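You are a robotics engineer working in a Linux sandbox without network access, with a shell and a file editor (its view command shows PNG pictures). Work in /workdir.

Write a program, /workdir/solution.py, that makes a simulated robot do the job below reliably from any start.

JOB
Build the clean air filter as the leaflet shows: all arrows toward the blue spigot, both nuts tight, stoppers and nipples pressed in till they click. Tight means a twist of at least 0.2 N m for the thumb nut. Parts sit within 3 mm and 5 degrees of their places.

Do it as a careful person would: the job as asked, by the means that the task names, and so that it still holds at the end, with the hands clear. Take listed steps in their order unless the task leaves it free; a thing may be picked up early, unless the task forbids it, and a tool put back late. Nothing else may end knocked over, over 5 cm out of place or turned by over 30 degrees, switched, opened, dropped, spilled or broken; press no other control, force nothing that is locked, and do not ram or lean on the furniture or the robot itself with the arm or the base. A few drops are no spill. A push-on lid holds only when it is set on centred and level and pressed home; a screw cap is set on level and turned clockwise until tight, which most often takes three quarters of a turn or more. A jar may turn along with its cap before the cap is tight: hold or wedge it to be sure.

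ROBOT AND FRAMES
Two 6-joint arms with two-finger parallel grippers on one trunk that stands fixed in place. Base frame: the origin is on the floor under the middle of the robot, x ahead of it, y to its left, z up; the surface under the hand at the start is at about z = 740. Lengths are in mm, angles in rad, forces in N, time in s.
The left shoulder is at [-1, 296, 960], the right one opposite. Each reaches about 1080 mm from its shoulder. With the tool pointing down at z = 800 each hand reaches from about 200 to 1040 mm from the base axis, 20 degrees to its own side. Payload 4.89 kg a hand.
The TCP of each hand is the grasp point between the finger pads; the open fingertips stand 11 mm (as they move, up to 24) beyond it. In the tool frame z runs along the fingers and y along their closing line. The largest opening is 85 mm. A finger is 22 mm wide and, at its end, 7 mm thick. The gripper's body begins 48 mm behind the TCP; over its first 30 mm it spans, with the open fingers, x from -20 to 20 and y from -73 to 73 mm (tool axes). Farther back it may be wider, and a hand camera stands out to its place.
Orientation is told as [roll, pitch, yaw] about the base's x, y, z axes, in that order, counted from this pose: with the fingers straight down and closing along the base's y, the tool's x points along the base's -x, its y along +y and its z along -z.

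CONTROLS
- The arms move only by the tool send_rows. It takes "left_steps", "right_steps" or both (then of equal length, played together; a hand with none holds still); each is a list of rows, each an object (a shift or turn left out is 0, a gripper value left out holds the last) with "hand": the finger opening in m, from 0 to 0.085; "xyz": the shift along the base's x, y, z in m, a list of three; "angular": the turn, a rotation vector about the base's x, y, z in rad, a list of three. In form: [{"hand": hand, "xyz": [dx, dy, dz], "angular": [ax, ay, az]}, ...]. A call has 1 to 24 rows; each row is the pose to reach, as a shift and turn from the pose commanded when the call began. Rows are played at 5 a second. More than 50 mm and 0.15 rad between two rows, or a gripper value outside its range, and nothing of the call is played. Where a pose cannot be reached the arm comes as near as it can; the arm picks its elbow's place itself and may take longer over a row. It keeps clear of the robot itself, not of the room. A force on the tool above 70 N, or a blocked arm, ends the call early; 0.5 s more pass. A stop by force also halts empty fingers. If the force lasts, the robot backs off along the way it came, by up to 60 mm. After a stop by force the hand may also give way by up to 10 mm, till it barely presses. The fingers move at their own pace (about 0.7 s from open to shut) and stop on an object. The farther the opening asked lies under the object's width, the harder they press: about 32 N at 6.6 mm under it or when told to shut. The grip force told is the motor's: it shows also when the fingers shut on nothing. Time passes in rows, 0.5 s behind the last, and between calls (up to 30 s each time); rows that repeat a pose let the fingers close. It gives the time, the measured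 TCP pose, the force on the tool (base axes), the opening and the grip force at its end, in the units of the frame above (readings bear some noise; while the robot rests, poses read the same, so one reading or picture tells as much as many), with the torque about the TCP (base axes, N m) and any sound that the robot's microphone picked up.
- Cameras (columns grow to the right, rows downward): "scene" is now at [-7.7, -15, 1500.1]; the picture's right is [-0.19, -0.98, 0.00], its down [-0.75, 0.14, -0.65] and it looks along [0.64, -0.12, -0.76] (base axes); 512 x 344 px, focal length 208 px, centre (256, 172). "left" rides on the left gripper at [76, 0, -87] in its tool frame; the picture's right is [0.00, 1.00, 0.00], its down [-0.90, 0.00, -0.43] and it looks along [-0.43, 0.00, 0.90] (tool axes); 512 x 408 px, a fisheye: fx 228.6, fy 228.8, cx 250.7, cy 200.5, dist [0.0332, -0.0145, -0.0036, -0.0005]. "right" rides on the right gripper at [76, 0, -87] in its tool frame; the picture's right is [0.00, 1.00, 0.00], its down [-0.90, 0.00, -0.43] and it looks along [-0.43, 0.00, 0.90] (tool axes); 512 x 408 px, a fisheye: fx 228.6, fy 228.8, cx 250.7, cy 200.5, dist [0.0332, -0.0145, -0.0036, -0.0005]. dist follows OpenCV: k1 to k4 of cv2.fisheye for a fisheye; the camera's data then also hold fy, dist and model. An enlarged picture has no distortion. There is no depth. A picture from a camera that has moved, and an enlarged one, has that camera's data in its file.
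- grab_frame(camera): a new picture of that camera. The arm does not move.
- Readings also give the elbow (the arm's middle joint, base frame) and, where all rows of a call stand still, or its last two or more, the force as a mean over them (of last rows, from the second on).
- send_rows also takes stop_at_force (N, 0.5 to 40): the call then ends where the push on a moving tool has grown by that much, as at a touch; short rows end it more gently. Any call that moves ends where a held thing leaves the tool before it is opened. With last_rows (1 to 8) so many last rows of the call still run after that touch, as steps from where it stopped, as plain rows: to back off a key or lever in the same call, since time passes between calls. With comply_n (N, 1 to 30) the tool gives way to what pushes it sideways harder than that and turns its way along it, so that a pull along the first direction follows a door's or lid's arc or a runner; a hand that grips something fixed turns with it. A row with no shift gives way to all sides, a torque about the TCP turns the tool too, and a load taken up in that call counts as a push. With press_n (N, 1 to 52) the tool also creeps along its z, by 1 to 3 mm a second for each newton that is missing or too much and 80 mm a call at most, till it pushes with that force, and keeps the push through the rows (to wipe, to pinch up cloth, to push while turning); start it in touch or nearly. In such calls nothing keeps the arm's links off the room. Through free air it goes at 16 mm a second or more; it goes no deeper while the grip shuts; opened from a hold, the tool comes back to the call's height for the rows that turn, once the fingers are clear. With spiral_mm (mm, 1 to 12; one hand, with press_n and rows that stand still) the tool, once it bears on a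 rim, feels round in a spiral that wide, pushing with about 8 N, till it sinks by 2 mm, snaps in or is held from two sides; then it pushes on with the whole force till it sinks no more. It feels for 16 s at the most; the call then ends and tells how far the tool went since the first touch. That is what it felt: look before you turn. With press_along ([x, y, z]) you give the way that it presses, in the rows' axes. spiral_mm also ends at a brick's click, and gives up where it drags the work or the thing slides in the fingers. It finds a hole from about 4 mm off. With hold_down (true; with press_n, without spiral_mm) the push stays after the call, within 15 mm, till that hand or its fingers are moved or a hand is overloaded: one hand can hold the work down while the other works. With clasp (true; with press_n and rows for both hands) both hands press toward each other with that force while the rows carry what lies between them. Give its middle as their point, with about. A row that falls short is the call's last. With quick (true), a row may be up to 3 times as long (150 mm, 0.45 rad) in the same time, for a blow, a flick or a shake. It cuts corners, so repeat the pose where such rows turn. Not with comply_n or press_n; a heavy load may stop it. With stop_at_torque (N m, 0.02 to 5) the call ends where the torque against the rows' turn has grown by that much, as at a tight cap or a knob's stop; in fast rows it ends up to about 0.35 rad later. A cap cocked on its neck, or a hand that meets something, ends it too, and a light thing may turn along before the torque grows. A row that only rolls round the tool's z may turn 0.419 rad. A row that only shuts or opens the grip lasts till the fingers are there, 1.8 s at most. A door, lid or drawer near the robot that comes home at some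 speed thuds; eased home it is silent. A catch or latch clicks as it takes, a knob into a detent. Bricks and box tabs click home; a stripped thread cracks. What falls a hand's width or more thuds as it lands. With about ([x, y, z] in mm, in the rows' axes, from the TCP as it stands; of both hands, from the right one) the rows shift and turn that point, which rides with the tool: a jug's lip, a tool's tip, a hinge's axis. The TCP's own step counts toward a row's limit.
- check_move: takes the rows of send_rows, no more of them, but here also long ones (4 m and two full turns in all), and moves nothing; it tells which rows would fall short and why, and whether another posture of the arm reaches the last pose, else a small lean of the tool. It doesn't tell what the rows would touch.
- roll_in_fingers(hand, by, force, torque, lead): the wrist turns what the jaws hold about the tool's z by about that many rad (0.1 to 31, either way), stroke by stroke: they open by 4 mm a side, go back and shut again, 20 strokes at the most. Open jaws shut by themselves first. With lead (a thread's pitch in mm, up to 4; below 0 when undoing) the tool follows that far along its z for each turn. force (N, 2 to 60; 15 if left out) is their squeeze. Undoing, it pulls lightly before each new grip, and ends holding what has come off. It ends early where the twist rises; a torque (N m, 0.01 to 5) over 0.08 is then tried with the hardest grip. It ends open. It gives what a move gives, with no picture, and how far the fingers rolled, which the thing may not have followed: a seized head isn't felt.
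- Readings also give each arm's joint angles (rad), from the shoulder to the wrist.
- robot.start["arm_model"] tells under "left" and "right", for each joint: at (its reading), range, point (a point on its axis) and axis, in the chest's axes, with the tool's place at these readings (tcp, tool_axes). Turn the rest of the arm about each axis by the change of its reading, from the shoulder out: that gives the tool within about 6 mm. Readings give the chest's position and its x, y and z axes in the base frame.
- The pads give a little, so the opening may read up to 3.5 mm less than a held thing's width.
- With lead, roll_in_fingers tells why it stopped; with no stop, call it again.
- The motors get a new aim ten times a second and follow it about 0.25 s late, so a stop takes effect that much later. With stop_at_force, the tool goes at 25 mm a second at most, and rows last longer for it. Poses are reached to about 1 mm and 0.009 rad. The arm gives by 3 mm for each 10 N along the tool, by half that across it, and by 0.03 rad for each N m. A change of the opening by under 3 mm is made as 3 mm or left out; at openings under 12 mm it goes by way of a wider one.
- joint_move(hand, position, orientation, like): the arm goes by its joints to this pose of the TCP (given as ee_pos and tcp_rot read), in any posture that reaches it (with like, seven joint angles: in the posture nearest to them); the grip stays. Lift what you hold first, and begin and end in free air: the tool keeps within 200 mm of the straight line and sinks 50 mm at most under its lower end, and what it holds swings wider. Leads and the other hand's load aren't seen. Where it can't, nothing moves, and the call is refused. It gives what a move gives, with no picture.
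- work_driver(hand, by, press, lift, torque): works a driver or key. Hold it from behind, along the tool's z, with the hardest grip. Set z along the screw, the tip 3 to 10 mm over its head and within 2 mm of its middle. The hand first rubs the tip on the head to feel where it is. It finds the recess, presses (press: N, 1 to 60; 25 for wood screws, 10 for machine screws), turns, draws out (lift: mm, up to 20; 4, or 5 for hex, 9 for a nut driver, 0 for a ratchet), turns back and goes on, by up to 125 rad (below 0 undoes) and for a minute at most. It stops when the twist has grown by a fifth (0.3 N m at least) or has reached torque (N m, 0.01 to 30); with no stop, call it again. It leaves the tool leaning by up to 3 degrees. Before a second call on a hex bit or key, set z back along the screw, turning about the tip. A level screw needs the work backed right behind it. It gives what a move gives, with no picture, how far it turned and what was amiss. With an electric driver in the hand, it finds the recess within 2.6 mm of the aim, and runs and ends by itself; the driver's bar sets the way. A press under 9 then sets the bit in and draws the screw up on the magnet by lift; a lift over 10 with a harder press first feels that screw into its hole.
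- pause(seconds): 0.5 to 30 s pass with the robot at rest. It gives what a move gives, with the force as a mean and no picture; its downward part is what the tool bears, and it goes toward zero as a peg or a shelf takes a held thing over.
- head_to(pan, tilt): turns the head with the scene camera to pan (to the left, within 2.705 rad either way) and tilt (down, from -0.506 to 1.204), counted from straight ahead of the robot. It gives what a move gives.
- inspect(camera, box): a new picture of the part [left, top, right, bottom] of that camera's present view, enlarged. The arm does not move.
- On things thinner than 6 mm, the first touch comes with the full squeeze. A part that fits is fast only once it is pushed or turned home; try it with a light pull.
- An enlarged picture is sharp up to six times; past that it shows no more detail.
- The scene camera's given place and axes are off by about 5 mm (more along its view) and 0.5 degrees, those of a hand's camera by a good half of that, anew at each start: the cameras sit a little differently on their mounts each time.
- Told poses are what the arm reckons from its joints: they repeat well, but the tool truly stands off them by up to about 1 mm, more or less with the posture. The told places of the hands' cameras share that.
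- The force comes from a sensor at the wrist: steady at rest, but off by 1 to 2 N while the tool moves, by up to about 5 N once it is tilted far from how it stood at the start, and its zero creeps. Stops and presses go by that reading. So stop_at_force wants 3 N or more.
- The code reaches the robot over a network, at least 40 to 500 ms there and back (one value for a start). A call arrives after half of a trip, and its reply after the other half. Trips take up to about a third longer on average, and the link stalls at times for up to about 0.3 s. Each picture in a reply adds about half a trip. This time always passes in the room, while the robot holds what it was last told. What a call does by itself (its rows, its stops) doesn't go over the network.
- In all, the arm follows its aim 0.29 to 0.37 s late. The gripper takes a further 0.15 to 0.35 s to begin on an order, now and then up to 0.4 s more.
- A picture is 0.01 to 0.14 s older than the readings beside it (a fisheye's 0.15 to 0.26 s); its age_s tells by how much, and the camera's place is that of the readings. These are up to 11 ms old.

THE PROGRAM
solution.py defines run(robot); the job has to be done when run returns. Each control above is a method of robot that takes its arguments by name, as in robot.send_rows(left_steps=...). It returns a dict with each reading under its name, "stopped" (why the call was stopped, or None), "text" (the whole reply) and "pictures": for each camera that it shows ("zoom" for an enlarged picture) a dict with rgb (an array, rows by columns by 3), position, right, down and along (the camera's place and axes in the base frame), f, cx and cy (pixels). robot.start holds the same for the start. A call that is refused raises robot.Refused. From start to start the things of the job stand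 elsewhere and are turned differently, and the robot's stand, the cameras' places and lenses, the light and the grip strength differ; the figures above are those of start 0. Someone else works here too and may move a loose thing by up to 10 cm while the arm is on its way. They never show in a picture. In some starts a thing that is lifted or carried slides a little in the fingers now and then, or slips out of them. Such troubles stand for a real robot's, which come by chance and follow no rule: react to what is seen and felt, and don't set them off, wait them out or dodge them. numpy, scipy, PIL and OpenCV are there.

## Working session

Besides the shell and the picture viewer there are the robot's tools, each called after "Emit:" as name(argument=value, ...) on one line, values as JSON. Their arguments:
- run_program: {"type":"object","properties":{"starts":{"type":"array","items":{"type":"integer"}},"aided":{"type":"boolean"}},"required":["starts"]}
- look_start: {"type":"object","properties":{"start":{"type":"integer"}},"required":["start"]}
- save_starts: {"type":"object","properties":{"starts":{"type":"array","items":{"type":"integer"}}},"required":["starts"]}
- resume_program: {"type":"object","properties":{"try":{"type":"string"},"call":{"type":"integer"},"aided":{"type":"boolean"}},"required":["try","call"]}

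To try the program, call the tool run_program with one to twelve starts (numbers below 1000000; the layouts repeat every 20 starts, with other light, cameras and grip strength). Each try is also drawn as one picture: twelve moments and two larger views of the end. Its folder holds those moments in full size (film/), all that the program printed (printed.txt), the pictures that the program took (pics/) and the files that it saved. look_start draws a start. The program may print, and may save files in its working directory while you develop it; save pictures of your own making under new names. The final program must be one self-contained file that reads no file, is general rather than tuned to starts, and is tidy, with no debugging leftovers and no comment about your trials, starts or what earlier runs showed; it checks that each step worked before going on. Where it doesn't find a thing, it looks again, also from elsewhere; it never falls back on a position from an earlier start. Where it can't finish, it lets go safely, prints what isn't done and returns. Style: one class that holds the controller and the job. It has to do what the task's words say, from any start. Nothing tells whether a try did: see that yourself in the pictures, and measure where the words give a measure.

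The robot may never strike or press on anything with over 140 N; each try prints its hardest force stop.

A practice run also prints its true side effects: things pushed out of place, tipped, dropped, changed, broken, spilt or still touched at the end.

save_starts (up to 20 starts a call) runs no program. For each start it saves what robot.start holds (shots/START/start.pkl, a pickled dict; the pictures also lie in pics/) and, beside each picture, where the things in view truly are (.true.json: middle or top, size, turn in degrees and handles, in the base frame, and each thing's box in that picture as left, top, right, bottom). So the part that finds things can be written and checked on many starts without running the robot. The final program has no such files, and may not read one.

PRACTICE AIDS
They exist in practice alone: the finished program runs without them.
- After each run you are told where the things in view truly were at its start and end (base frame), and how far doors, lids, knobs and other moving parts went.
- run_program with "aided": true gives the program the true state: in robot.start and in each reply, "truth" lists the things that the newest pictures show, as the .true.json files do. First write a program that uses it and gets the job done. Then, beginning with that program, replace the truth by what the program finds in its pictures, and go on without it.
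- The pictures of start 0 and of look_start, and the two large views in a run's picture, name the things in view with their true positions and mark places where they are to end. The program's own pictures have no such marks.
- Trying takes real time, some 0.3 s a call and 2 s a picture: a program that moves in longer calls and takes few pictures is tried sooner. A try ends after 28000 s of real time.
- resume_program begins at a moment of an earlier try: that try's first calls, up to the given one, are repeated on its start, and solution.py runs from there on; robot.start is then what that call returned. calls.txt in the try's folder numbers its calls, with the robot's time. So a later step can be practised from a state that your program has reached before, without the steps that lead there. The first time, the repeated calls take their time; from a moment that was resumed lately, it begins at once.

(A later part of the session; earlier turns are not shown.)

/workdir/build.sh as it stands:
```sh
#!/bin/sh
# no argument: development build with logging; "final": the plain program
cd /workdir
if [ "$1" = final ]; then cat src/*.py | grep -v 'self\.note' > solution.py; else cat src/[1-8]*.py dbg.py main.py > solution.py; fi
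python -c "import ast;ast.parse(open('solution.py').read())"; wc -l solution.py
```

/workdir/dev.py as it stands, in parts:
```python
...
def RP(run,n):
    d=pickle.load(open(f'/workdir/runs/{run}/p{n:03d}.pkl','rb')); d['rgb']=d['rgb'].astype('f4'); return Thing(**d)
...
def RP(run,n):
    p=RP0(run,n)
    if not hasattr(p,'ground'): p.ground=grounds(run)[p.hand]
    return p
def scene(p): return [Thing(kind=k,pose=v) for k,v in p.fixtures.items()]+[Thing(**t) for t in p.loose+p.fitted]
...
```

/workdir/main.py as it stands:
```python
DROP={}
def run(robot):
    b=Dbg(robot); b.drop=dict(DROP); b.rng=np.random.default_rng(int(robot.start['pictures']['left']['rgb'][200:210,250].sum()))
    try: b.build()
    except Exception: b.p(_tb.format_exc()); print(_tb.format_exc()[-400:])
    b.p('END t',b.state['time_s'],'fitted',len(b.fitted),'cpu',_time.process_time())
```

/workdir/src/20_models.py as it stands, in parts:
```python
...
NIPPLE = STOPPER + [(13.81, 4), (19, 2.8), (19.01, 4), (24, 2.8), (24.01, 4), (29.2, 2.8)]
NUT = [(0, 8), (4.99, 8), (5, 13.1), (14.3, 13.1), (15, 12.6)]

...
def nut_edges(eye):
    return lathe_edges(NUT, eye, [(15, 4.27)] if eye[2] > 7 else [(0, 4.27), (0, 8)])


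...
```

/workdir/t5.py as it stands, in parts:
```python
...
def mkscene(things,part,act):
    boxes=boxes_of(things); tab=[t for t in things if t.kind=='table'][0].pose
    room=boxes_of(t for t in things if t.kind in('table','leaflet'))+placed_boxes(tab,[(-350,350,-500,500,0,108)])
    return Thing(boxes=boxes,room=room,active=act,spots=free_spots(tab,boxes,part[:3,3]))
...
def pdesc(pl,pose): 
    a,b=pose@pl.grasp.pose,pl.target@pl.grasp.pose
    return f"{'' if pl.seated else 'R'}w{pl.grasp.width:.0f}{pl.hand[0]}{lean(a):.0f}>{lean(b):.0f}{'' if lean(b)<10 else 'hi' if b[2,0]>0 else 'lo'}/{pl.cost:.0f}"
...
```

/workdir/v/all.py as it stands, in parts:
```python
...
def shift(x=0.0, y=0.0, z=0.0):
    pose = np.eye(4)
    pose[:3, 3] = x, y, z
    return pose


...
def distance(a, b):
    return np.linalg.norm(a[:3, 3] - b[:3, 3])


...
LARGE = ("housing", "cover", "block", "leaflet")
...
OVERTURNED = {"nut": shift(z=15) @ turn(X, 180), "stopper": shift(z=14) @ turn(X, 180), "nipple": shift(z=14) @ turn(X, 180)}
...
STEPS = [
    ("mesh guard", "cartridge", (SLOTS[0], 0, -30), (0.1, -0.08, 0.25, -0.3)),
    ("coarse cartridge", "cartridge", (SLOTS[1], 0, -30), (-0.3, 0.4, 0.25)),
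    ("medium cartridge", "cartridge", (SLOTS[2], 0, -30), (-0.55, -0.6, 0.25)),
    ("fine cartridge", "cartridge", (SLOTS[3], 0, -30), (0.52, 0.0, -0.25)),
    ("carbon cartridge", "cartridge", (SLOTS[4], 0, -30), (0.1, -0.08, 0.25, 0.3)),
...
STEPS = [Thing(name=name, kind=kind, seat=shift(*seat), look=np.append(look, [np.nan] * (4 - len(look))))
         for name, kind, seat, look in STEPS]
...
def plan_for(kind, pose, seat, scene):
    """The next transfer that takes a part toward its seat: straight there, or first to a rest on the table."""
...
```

```bash
cd /workdir && python - <<'E'
s=open('src/20_models.py').read()
s=s.replace("NUT = [(0, 8), (4.99, 8), (5, 13.1), (14.3, 13.1), (15, 12.6)]","NUT = [(0, 8.1), (4.99, 8.1), (5, 12.45), (5.8, 13.2), (14.3, 13.2), (15, 12.6)]")
s=s.replace("[(0, 4.27), (0, 8)])","[(0, 4.15), (0, 8), (5, 12.45)])")
open('src/20_models.py','w').write(s)
E
./build.sh; cat t5.py t8.py t9.py t4.py; ls v/*.pkl; ls runs
```

```text
1800 solution.py
from dev import *
import sys
TAB={0:(750,-135),1:(752,-78),2:(750,-129),3:(700,-80),4:(801,-82),5:(752,-130),6:(750,-80),7:(748,-76),8:(802,-132),9:(751,-185),10:(708,-79),11:(652,-180),12:(653,-178),13:(651,-176),14:(751,-76),15:(798,-77),16:(751,-79),17:(752,-131),18:(802,-80),19:(750,-79)}
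LF={0:(122,48,-2),1:(94,-99,3),2:(105,-52,2),3:(111,48,-7),5:(95,73,2),7:(94,86,2),8:(100,43,-6),9:(92,-8,-5),10:(110,43,0),12:(132,-18,0),13:(102,-81,6),15:(114,39,-2),16:(106,55,-6),19:(107,18,-1)}
NAME={'housing cover':'cover','blanking stopper':'stopper'}
def mkscene(things,part,act):
    boxes=boxes_of(things); tab=[t for t in things if t.kind=='table'][0].pose
    room=boxes_of(t for t in things if t.kind in('table','leaflet'))+placed_boxes(tab,[(-350,350,-500,500,0,108)])
    return Thing(boxes=boxes,room=room,active=act,spots=free_spots(tab,boxes,part[:3,3]))
def lean(T): return np.degrees(np.arccos(min(1,-T[2,2])))
def pdesc(pl,pose): 
    a,b=pose@pl.grasp.pose,pl.target@pl.grasp.pose
    return f"{'' if pl.seated else 'R'}w{pl.grasp.width:.0f}{pl.hand[0]}{lean(a):.0f}>{lean(b):.0f}{'' if lean(b)<10 else 'hi' if b[2,0]>0 else 'lo'}/{pl.cost:.0f}"
if __name__=='__main__':
  for s in map(int,sys.argv[1:]):
    tab=shift(*TAB[s],740); lf=LF.get(s,(125,0,0))
    things=[Thing(kind='table',pose=tab),Thing(kind='leaflet',pose=tab@shift(lf[0],lf[1],4)@turn(Z,lf[2])@turn(Y,29)),Thing(kind='block',pose=tab@shift(-157,0,16)@turn(Z,90))]
    if s==12: things[-1].pose=shift(494,-201,756)@turn(Z,-86.3)
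    loose=[]; nip=['red nipple','blue nipple']
    for t in truth(s):
        n=NAME.get(t['name'],t['name']); T=shift(*t['centre'])@turn(Z,t['yaw'])
        if n=='filter housing': H=shift(z=25)@T; things.append(Thing(kind='housing',pose=H)); continue
        if n=='pressure nipple': n=nip.pop()
        k=[x.kind for x in STEPS if x.name==n][0]
        T={'cartridge':T,'cover':shift(z=-7)@T,'nut':shift(z=-7)@T,'stopper':T@turn(Z,180)@turn(Y,90)@shift(z=-3),'nipple':T@turn(Y,90)@shift(z=-10.5)}[k]
        loose.append(Thing(kind=k,pose=T,name=n))
    act='left'; out=[]; t0=time.time()
    for st in STEPS:
        c=[p for p in loose if p.name==st.name]; seat=H@st.seat
        if c:
            p=c[0]; loose=[q for q in loose if q is not p]; pose=p.pose; d=[]
            for _ in range(3):
                pl=plan_for(p.kind,pose,seat,mkscene(things+loose,pose,act))
                if not pl: d.append(f'NONE{pose[:2,3].round()}'); break
                d.append(pdesc(pl,pose)); act=pl.hand; pose=pl.target
                if pl.seated: break
            if len(d)>1 or not pl or pl.cost>6: out.append(st.name[:3]+':'+'+'.join(d))
        things.append(Thing(kind=st.kind,pose=seat))
    print(s,' '.join(out),f'{time.time()-t0:.0f}s',flush=True)
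from dev import *
import sys
TN={'stopper':'blanking stopper','red nipple':'pressure nipple','blue nipple':'pressure nipple'}
def centre(f): return apply(f.pose,(0,0,{'stopper':3,'nipple':10.5,'nut':7.5}.get(f.kind,0)))
small=sys.argv[1]=='s'; out=[]
for run in sys.argv[2:]:
    run='012_start'+run
    for name,pics in records(run):
        step=[s for s in STEPS if s.name==name][0]; kind=step.kind
        if (kind!='cartridge')!=small: continue
        top=pics[0]; things=scene(top)
        t=[t for t in top.truth if t['name']==TN.get(name,name) and in_view(top,np.array([t['centre']]))[0] and not any(k.kind==kind and np.linalg.norm(centre(k)-t['centre'])<4 for k in things)]
        if not t: continue
        t=t[0]; c=np.array(t['centre'])
        t0=time.time(); F=find_fallen(pics,step,top.point,things)
        cs=np.array([x['centre'] for x in top.truth])
        good=[f for f in F if np.linalg.norm(centre(f)-c)<2.5]; bad=[f for f in F if np.linalg.norm(centre(f)-cs,axis=1).min()>2.5]
        out.append((run,name,good,things,F))
        print(f'{run[9:]:2s} [{int(top.call)}] {name[:6]}',c,t['tilt'],'GOOD',[f'{f.score:.2f} tilt {np.degrees(np.arccos(f.pose[2,2])):.0f} unl {unlikeness(f.look,step):.2f}' for f in good[:1]],'BAD',[f'{f.score:.2f} {np.linalg.norm(centre(f)-cs,axis=1).min():.0f}' for f in bad[:2]],f'{time.time()-t0:.0f}s',flush=True)
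pickle.dump(out,open(f'v/fallen_{"_".join(sys.argv[1:])}.pkl','wb'))
from t5 import *
for f in sys.argv[1:]:
  for run,name,good,things,F in pickle.load(open(f,'rb')):
    if not good: continue
    p=good[0]; st=[s for s in STEPS if s.name==name][0]; H=[t for t in things if t.kind=='housing'][0].pose
    pose=p.pose; d=[]; act='right'; t0=time.time()
    things=[t for t in things if t.kind in LARGE+('table',) or distance(t.pose,pose)>20]
    for _ in range(4):
        pl=plan_for(p.kind,pose,H@st.seat,mkscene(things,pose,act))
        if not pl: d.append(f'NONE'); break
        d.append(pdesc(pl,pose)); act=pl.hand; pose=pl.target
        if pl.seated: break
    print(run[9:],name[:6],'inH',(inv(H)@p.pose)[:3,3].round(),'zs',p.pose[2,:3],' + '.join(d),f'{time.time()-t0:.0f}s',flush=True)
from dev import *
import sys
for run in sys.argv[1:]:
    s=int(run.split('start')[1]); tr=truth(s); allp=[]
    for p in RPS(run)[:24]:
        if p.radius!=180: continue
        boxes=boxes_of(t for t in scene(p) if t.kind in LARGE)
        t0=time.time(); allp+=find_parts(p,p.point,220,boxes); dt=time.time()-t0
    out=[]
    for d in distinct(allp):
        ctr=apply(d.pose,(0,0,{'stopper':3,'nipple':10.5,'nut':7.5}.get(d.kind,0)))
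        b=min(tr,key=lambda t:np.linalg.norm(ctr-t['centre'])); e=ctr-b['centre']; ok=np.linalg.norm(e)<3
        st=min((x for x in STEPS if x.kind==d.kind),key=lambda x:unlikeness(d.look,x))
        ok=ok and (st.name.split()[-1]==b['name'].split()[-1] if d.kind!='cartridge' else st.name==b['name'])
        up='' if abs(d.pose[2,2]-RESTS[d.kind][2,2])<.1 else '!UP'
        out.append(f'{st.name[:3]}{up} {d.score:.2f}/{unlikeness(d.look,st):.2f}'+('' if ok else f' ??{ctr[:2].round()}'))
    print(run[4:],len(out),' '.join(out),f'{dt:.1f}s',flush=True)
v/fallen_c_2_5_4_19.pkl
v/fallen_c_7_16_9_11.pkl
v/fallen_s_2_5_4_19.pkl
v/fallen_s_7_16_9_11.pkl
v/labels.pkl
002_start0
003_start0
004_start0
005_start0
006_start0
007_start0
008_start14
009_start0
009_start13
009_start3
010_start0
011_start0
011_start1
011_start10
011_start118
011_start25
011_start48
011_start72
011_start96
012_start11
012_start16
012_start19
012_start2
012_start4
012_start5
012_start7
012_start9
013_start202
013_start203
013_start204
013_start205
013_start208
013_start212
013_start215
013_start216
014_start300
014_start301
014_start306
014_start307
014_start309
014_start310
014_start311
014_start313
014_start314
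014_start317
014_start318
014_start319
```

```bash
cd /workdir && (python t5.py 0 1 2 3 4 5 6 7 8 9 > v/t5a.txt 2>&1 & python t5.py 10 11 12 13 14 15 16 17 18 19 > v/t5b.txt 2>&1; wait); cat v/t5a.txt v/t5b.txt; (python t4.py 014_start300 014_start301 014_start306 014_start307 > v/t4a.txt & python t4.py 014_start309 014_start310 014_start311 014_start313 > v/t4b.txt; wait); cat v/t4a.txt v/t4b.txt
```

```text
0 med:Rw55r15>15hi/7+w16r0>0/2 sto:w16r40>50hi/10 sto:w16r40>50lo/12 sto:w16r40>50hi/10 red:Rw16r0>0/0+w16r40>50hi/11 blu:w16r40>50hi/10 10s
1 saf:Rw55r30>30hi/8+w16r0>0/2 flo:w16l15>15hi/7 sto:Rw16r0>0/2+w16r40>50hi/11 sto:w16r40>50hi/11 sto:w16r40>50hi/11 red:Rw37r0>0/6+w16r30>60hi/12 blu:Rw16l0>0/2+w16l40>50hi/10 12s
2 med:w16r30>30lo/8 saf:w16r40>40lo/9 sto:w16r40>50lo/12 sto:w16r40>50hi/10 sto:Rw16r0>0/0+w16r40>50hi/11 red:Rw16r0>0/1+w16r40>50hi/11 blu:w16r40>50hi/10 11s
3 mes:w16r30>30lo/9 sto:Rw16l0>0/0+w16l40>50hi/10 sto:Rw16l0>0/0+w16l40>50hi/11 sto:w16r30>60hi/12 red:Rw16r0>0/1+w16r40>50hi/10 blu:w16r40>50hi/10 13s
4 mes:Rw55r15>15lo/7+w16r15>15lo/5 car:Rw16r30>30hi/5+w16r15>15hi/4 sto:Rw16r0>0/2+w16r40>50hi/11 sto:w16r30>60lo/13 sto:Rw16r0>0/0+w16r40>50hi/10 red:w16r40>50hi/10 blu:w16r40>50hi/10 11s
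5 mes:w16r15>15lo/6 med:w16r30>30hi/8 flo:Rw16l0>0/2+w16r0>0/4 sto:Rw16r0>0/1+w16r40>50hi/10 sto:Rw16r0>0/0+w16r40>50hi/11 sto:Rw16r25>25lo/5+w16r40>50hi/11 red:w16r40>50hi/11 blu:Rw16r0>0/1+w16r40>50hi/11 12s
6 mes:Rw55r30>30lo/10+w16r15>15lo/5 sto:w16r40>50lo/12 sto:w16r40>50hi/10 sto:Rw16r0>0/0+w16r40>50hi/11 red:Rw16r25>25lo/5+w16r40>50hi/11 blu:w16r40>50hi/11 11s
7 saf:Rw16r0>0/0+w16r0>0/2 sto:w16l40>50hi/10 sto:w16l40>50hi/10 sto:w16r40>50hi/12 red:w16r40>50hi/10 blu:Rw37r30>30lo/12+w16r40>50hi/11 6s
8 med:Rw16r30>30lo/6+w16r0>0/2 saf:Rw55r30>30lo/8+w16r0>0/2 sto:Rw16r0>0/2+w16r40>50lo/12 sto:Rw16r0>0/1+w16r40>50lo/12 sto:w16r40>50hi/10 red:Rw37r0>0/5+w16r40>50lo/12 blu:w16r40>50hi/10 11s
9 med:w16r40>40hi/9 sto:w16r40>50hi/11 sto:w16r40>50hi/10 sto:Rw16r0>0/1+w16r40>50hi/11 red:w16r40>50hi/10 blu:Rw16r0>0/0+w16r40>50hi/11 7s
10 sto:w16r30>60hi/11 sto:w16r40>50hi/10 sto:Rw16r25>25lo/5+w16r40>50hi/10 red:Rw16r0>0/1+w16r40>50hi/10 blu:w16r40>50hi/11 10s
11 car:w16r30>30lo/8 sto:w16r30>60hi/11 sto:w16r40>50hi/10 sto:w16r40>50hi/11 red:w16r40>50hi/10 blu:Rw16r20>20hi/3+w16r40>50hi/11 6s
12 mes:w16r15>15lo/9 sto:w16l40>50hi/11 sto:Rw16l20>20lo/5+w16l30>60hi/11 sto:w16l40>50hi/10 red:Rw19l30>30lo/9+w16r40>50hi/12 blu:w16r30>60hi/11 17s
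13 mes:Rw55r15>15lo/7+w16r0>0/3 sto:w16r40>50hi/11 sto:w16r40>50hi/10 sto:w16r30>60hi/11 red:Rw16r0>0/0+w16r40>50hi/11 blu:w16r40>50hi/10 7s
14 car:Rw16r40>40lo/8+w16r0>0/2 sto:w16r40>50hi/10 sto:w16l30>60hi/13 sto:Rw16r0>0/2+w16r40>50hi/11 red:w16r40>50lo/12 blu:w16r40>50hi/10 5s
15 coa:Rw55l30>30lo/9+w16r15>15hi/5 sto:w16r30>60hi/11 sto:Rw16r25>25lo/5+w16r40>50hi/11 sto:Rw16l0>0/2+w16l40>50hi/11 red:w16l30>60hi/11 blu:Rw16l25>25hi/5+w16l40>50hi/11 7s
16 mes:w16r15>15hi/7 thu:Rw26l15>15lo/4+w26l0>0/1 sto:w16l40>50hi/10 sto:Rw16l20>20lo/3+w16l40>50hi/10 sto:w16l40>50hi/10 red:Rw19l25>25lo/10+w16r40>50hi/12 blu:Rw37r15>15hi/10+w16r30>60hi/12 19s
17 sto:w16r40>50hi/10 sto:w16r40>50hi/10 sto:w16r40>50lo/12 red:w16r40>50hi/11 blu:Rw16r0>0/0+w16r40>50hi/11 4s
18 saf:Rw55r30>30lo/10+w16r0>0/2 flo:Rw16l0>0/2+w16r0>0/4 sto:Rw16r15>15lo/4+w16r40>50hi/10 sto:w16r40>50hi/10 sto:w16r40>50hi/10 red:w16l30>60hi/13 blu:w16l50>40hi/11 6s
19 med:w16r15>15lo/6 car:w16r30>30lo/8 sto:Rw16r0>0/0+w16r40>50hi/10 sto:Rw16r0>0/0+w16r40>50hi/11 sto:Rw16r20>20lo/3+w16r40>50hi/11 red:Rw37r0>0/5+w16r40>50hi/11 blu:w16r30>60hi/12 11s
start300 15 saf 0.92/0.03 flo 0.89/0.00 car 0.89/0.13 coa 0.88/0.14 fin 0.82/0.02 mes 0.82/0.02 med 0.81/0.03 abs 0.69/0.01 sto 0.93/0.09 thu 0.86/0.02 ??[ 605. -340.] sto 0.85/0.05 red 0.84/0.06 sto 0.83/0.05 thu 0.80/0.04 blu 0.73/0.04 2.7s
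start301 14 mes 0.86/0.03 med 0.86/0.19 flo 0.85/0.03 car 0.80/0.07 coa 0.79/0.07 saf 0.78/0.01 abs 0.77/0.02 fin 0.73/0.03 sto 0.85/0.02 thu 0.83/0.06 ??[ 800. -254.] thu 0.81/0.02 blu 0.81/0.01 red 0.79/0.02 sto 0.76/0.04 1.5s
start306 16 flo 0.94/0.05 coa 0.93/0.02 med 0.87/0.02 mes 0.86/0.02 saf 0.79/0.03 car 0.78/0.28 fin 0.72/0.01 abs 0.65/0.03 sto 0.87/0.07 thu 0.85/0.04 ??[ 737. -405.] sto 0.82/0.04 sto 0.82/0.05 thu 0.79/0.06 red 0.73/0.02 blu 0.70/0.04 sto 0.56/0.32 ??[ 564. -519.] 2.6s
start307 15 flo 0.89/0.05 coa 0.87/0.06 med 0.83/0.28 fin 0.80/0.01 car 0.79/0.09 saf 0.79/0.01 mes 0.77/0.13 abs 0.72/0.01 sto 0.93/0.08 sto 0.85/0.09 thu 0.80/0.05 ??[ 607. -279.] sto 0.79/0.06 thu 0.76/0.07 blu 0.75/0.05 red 0.71/0.01 2.4s
start309 15 car 0.88/0.19 flo 0.84/0.01 saf 0.84/0.06 mes 0.83/0.03 med 0.82/0.06 coa 0.81/0.18 fin 0.77/0.03 abs 0.73/0.01 sto 0.88/0.10 sto 0.88/0.11 thu 0.86/0.22 ??[ 731. -516.] thu 0.82/0.05 red 0.81/0.05 blu 0.80/0.01 sto 0.73/0.09 2.0s
start310 16 med 0.90/0.21 saf 0.90/0.05 car 0.84/0.02 flo 0.82/0.13 fin 0.80/0.02 abs 0.80/0.02 coa 0.79/0.22 mes 0.72/0.03 thu 0.89/0.08 ??[ 551. -421.] sto 0.85/0.06 sto 0.83/0.07 thu 0.81/0.35 sto 0.80/0.05 red 0.76/0.03 blu 0.64/0.08 sto 0.58/0.08 ??[ 342. -315.] 2.5s
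start311 16 coa 0.86/0.04 mes 0.85/0.01 saf 0.85/0.00 car 0.84/0.08 med 0.79/0.01 abs 0.77/0.01 fin 0.77/0.02 flo 0.76/0.11 sto 0.85/0.05 thu 0.84/0.03 red 0.83/0.04 sto 0.83/0.03 sto 0.78/0.06 thu 0.76/0.05 ??[512. -18.] blu 0.75/0.02 sto 0.54/0.07 ??[ 290. -415.] 2.7s
start313 15 flo 0.89/0.05 fin 0.88/0.06 coa 0.86/0.03 saf 0.86/0.03 med 0.84/0.20 car 0.82/0.03 abs 0.81/0.02 mes 0.70/0.04 sto 0.89/0.07 thu 0.84/0.19 sto 0.83/0.07 red 0.81/0.06 thu 0.80/0.09 ??[ 409. -571.] blu 0.68/0.05 sto 0.68/0.04 2.6s
```

```bash
cd /workdir && cat > t20.py <<'E'
from t5 import *
p=RP('014_start310',69); things=[t for t in scene(p)]
pose=shift(532,-445,740)@OVERTURNED['nut']
things=[t for t in things if t.kind in LARGE+('table',) or distance(t.pose,pose)>25]
H=p.fixtures['housing']; st=STEPS[9]; act='right'; d=[]; t0=time.time()
for _ in range(5):
    pl=plan_for('nut',pose,H@st.seat,mkscene(things,pose,act))
    if not pl: d.append('NONE'); break
    d.append(pdesc(pl,pose)); act=pl.hand; pose=pl.target
    if pl.seated: break
print(d,time.time()-t0)
E
(python t20.py; python t9.py v/fallen_c_2_5_4_19.pkl v/fallen_c_7_16_9_11.pkl ) > v/a.txt 2>&1 & python t9.py v/fallen_s_2_5_4_19.pkl v/fallen_s_7_16_9_11.pkl > v/b.txt 2>&1; wait; cat v/a.txt v/b.txt
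```

```text
['Rw26r30>60hi/16', 'Rw26r40>50lo/9', 'w26r0>0/4'] 40.93341422080994
2 fine c inH [-181.  -72.  -38.] zs [-0.  0.  1.] w16r0>0/0 0s
2 absolu inH [-26. -95. -23.] zs [-0. -0.  1.] w16r0>0/0 0s
5 coarse inH [  13. -159.  -47.] zs [0.99 0.03 0.12] Rw55r40>43lo/11 + w16r0>0/1 0s
5 fine c inH [-252.   38.  -38.] zs [0. 0. 1.] w16r0>0/0 0s
5 mesh g inH [118. -71. -41.] zs [-0.  1.  0.] Rw60r0>0/3 + Rw16l40>50lo/10 + w16l0>0/3 1s
4 carbon inH [-257. -163.  -42.] zs [-0. -1.  0.] Rw60l0>0/5 + Rw16l40>50lo/10 + w16l0>0/1 1s
4 safety inH [188. -93. -39.] zs [-0. -0.  1.] w16r0>0/0 0s
4 absolu inH [ 132. -156.  -56.] zs [ 0.99  0.07 -0.08] Rw55r40>55lo/16 + w16r15>15lo/3 1s
19 carbon inH [-137.  113.  -60.] zs [1. 0. 0.] Rw55r0>0/4 + Rw55r40>50hi/12 + w16r0>0/1 1s
19 flow s inH [  46. -104.  -44.] zs [ 1.  0. -0.] Rw55r30>60lo/13 + w16r0>0/3 1s
7 medium inH [-138. -108.  -61.] zs [-1. -0.  0.] Rw55l15>15hi/12 + Rw55l30>60lo/13 + w16l0>0/1 2s
7 carbon inH [-115.  -76.  -46.] zs [-0.98  0.2  -0.03] Rw60r30>48hi/11 + Rw16r50>40hi/10 + w16r0>0/1 1s
7 flow s inH [ 45. -61. -43.] zs [ 0.73 -0.01  0.68] Rw55r0>47lo/6 + w16r0>0/3 0s
7 safety inH [ -4. -74. -27.] zs [-0.05  0.49  0.87] Rw16r3>29lo/2 + w16r0>0/1 0s
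16 medium inH [-184.  -77.  -56.] zs [ 0.99 -0.13 -0.04] Rw60r2>7/4 + Rw55r40>50lo/12 + w16r0>0/1 2s
16 absolu inH [-72. 102. -38.] zs [-0. -0.  1.] w16r0>0/1 0s
16 flow s inH [ -22. -150.  -51.] zs [ 0.96 -0.02  0.29] Rw55r30>43lo/15 + w16r0>0/3 1s
9 carbon inH [ -84. -129.  -46.] zs [0.98 0.01 0.18] Rw55r30>50lo/10 + w16r0>0/1 0s
9 safety inH [-119. -232.  -52.] zs [-0.99  0.1  -0.1 ] Rw55r50>46hi/19 + w16l30>30hi/7 1s
9 flow s inH [-41.  -3.   9.] zs [ 1.  0. -0.] Rw55r40>50lo/12 + w16r0>0/3 0s
11 mesh g inH [-88. -62. -46.] zs [0.84 0.54 0.  ] Rw60r0>57hi/10 + Rw16r40>50lo/9 + w16r0>0/3 1s
5 red ni inH [103. -18. -54.] zs [-1. -0. -0.] NONE 29s
5 thumb  inH [  38. -195.  -55.] zs [-0.65  0.    0.76] w26r40>1/6 0s
4 blue n inH [ 20.   3. -54.] zs [-1.  0.  0.] NONE 28s
19 red ni inH [-126. -144.  -60.] zs [-1. -0. -0.] w16r40>50hi/10 0s
7 stoppe inH [-216.   77.  -56.] zs [-0.  0. -1.] Rw16l0>0/2 + Rw16l30>60lo/11 + w16r40>50lo/12 17s
7 stoppe inH [ 128. -112.  -61.] zs [-1.  0. -0.] Rw16r15>15hi/2 + w16r40>50lo/11 1s
7 thumb  inH [-149.  121.  -55.] zs [-1.  0.  0.] Rw26r25>25hi/9 + Rw26r40>50hi/9 + w26r0>0/0 2s
16 thumb  inH [ 107. -120.  -53.] zs [-1.  0. -0.] Rw26r40>50hi/9 + w26r0>0/0 1s
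9 blue n inH [  -8. -197.  -52.] zs [-1. -0.  0.] Rw37r0>0/6 + w16r40>50hi/10 1s
```

```bash
cd /workdir && sed -i "s/^DROP={}/DROP={'stopper':(0.3,1),'nipple':(0.4,1),'nut':(0.3,1),'cartridge':(0.12,1)}/" main.py && ./build.sh
```

```text
1800 solution.py
```

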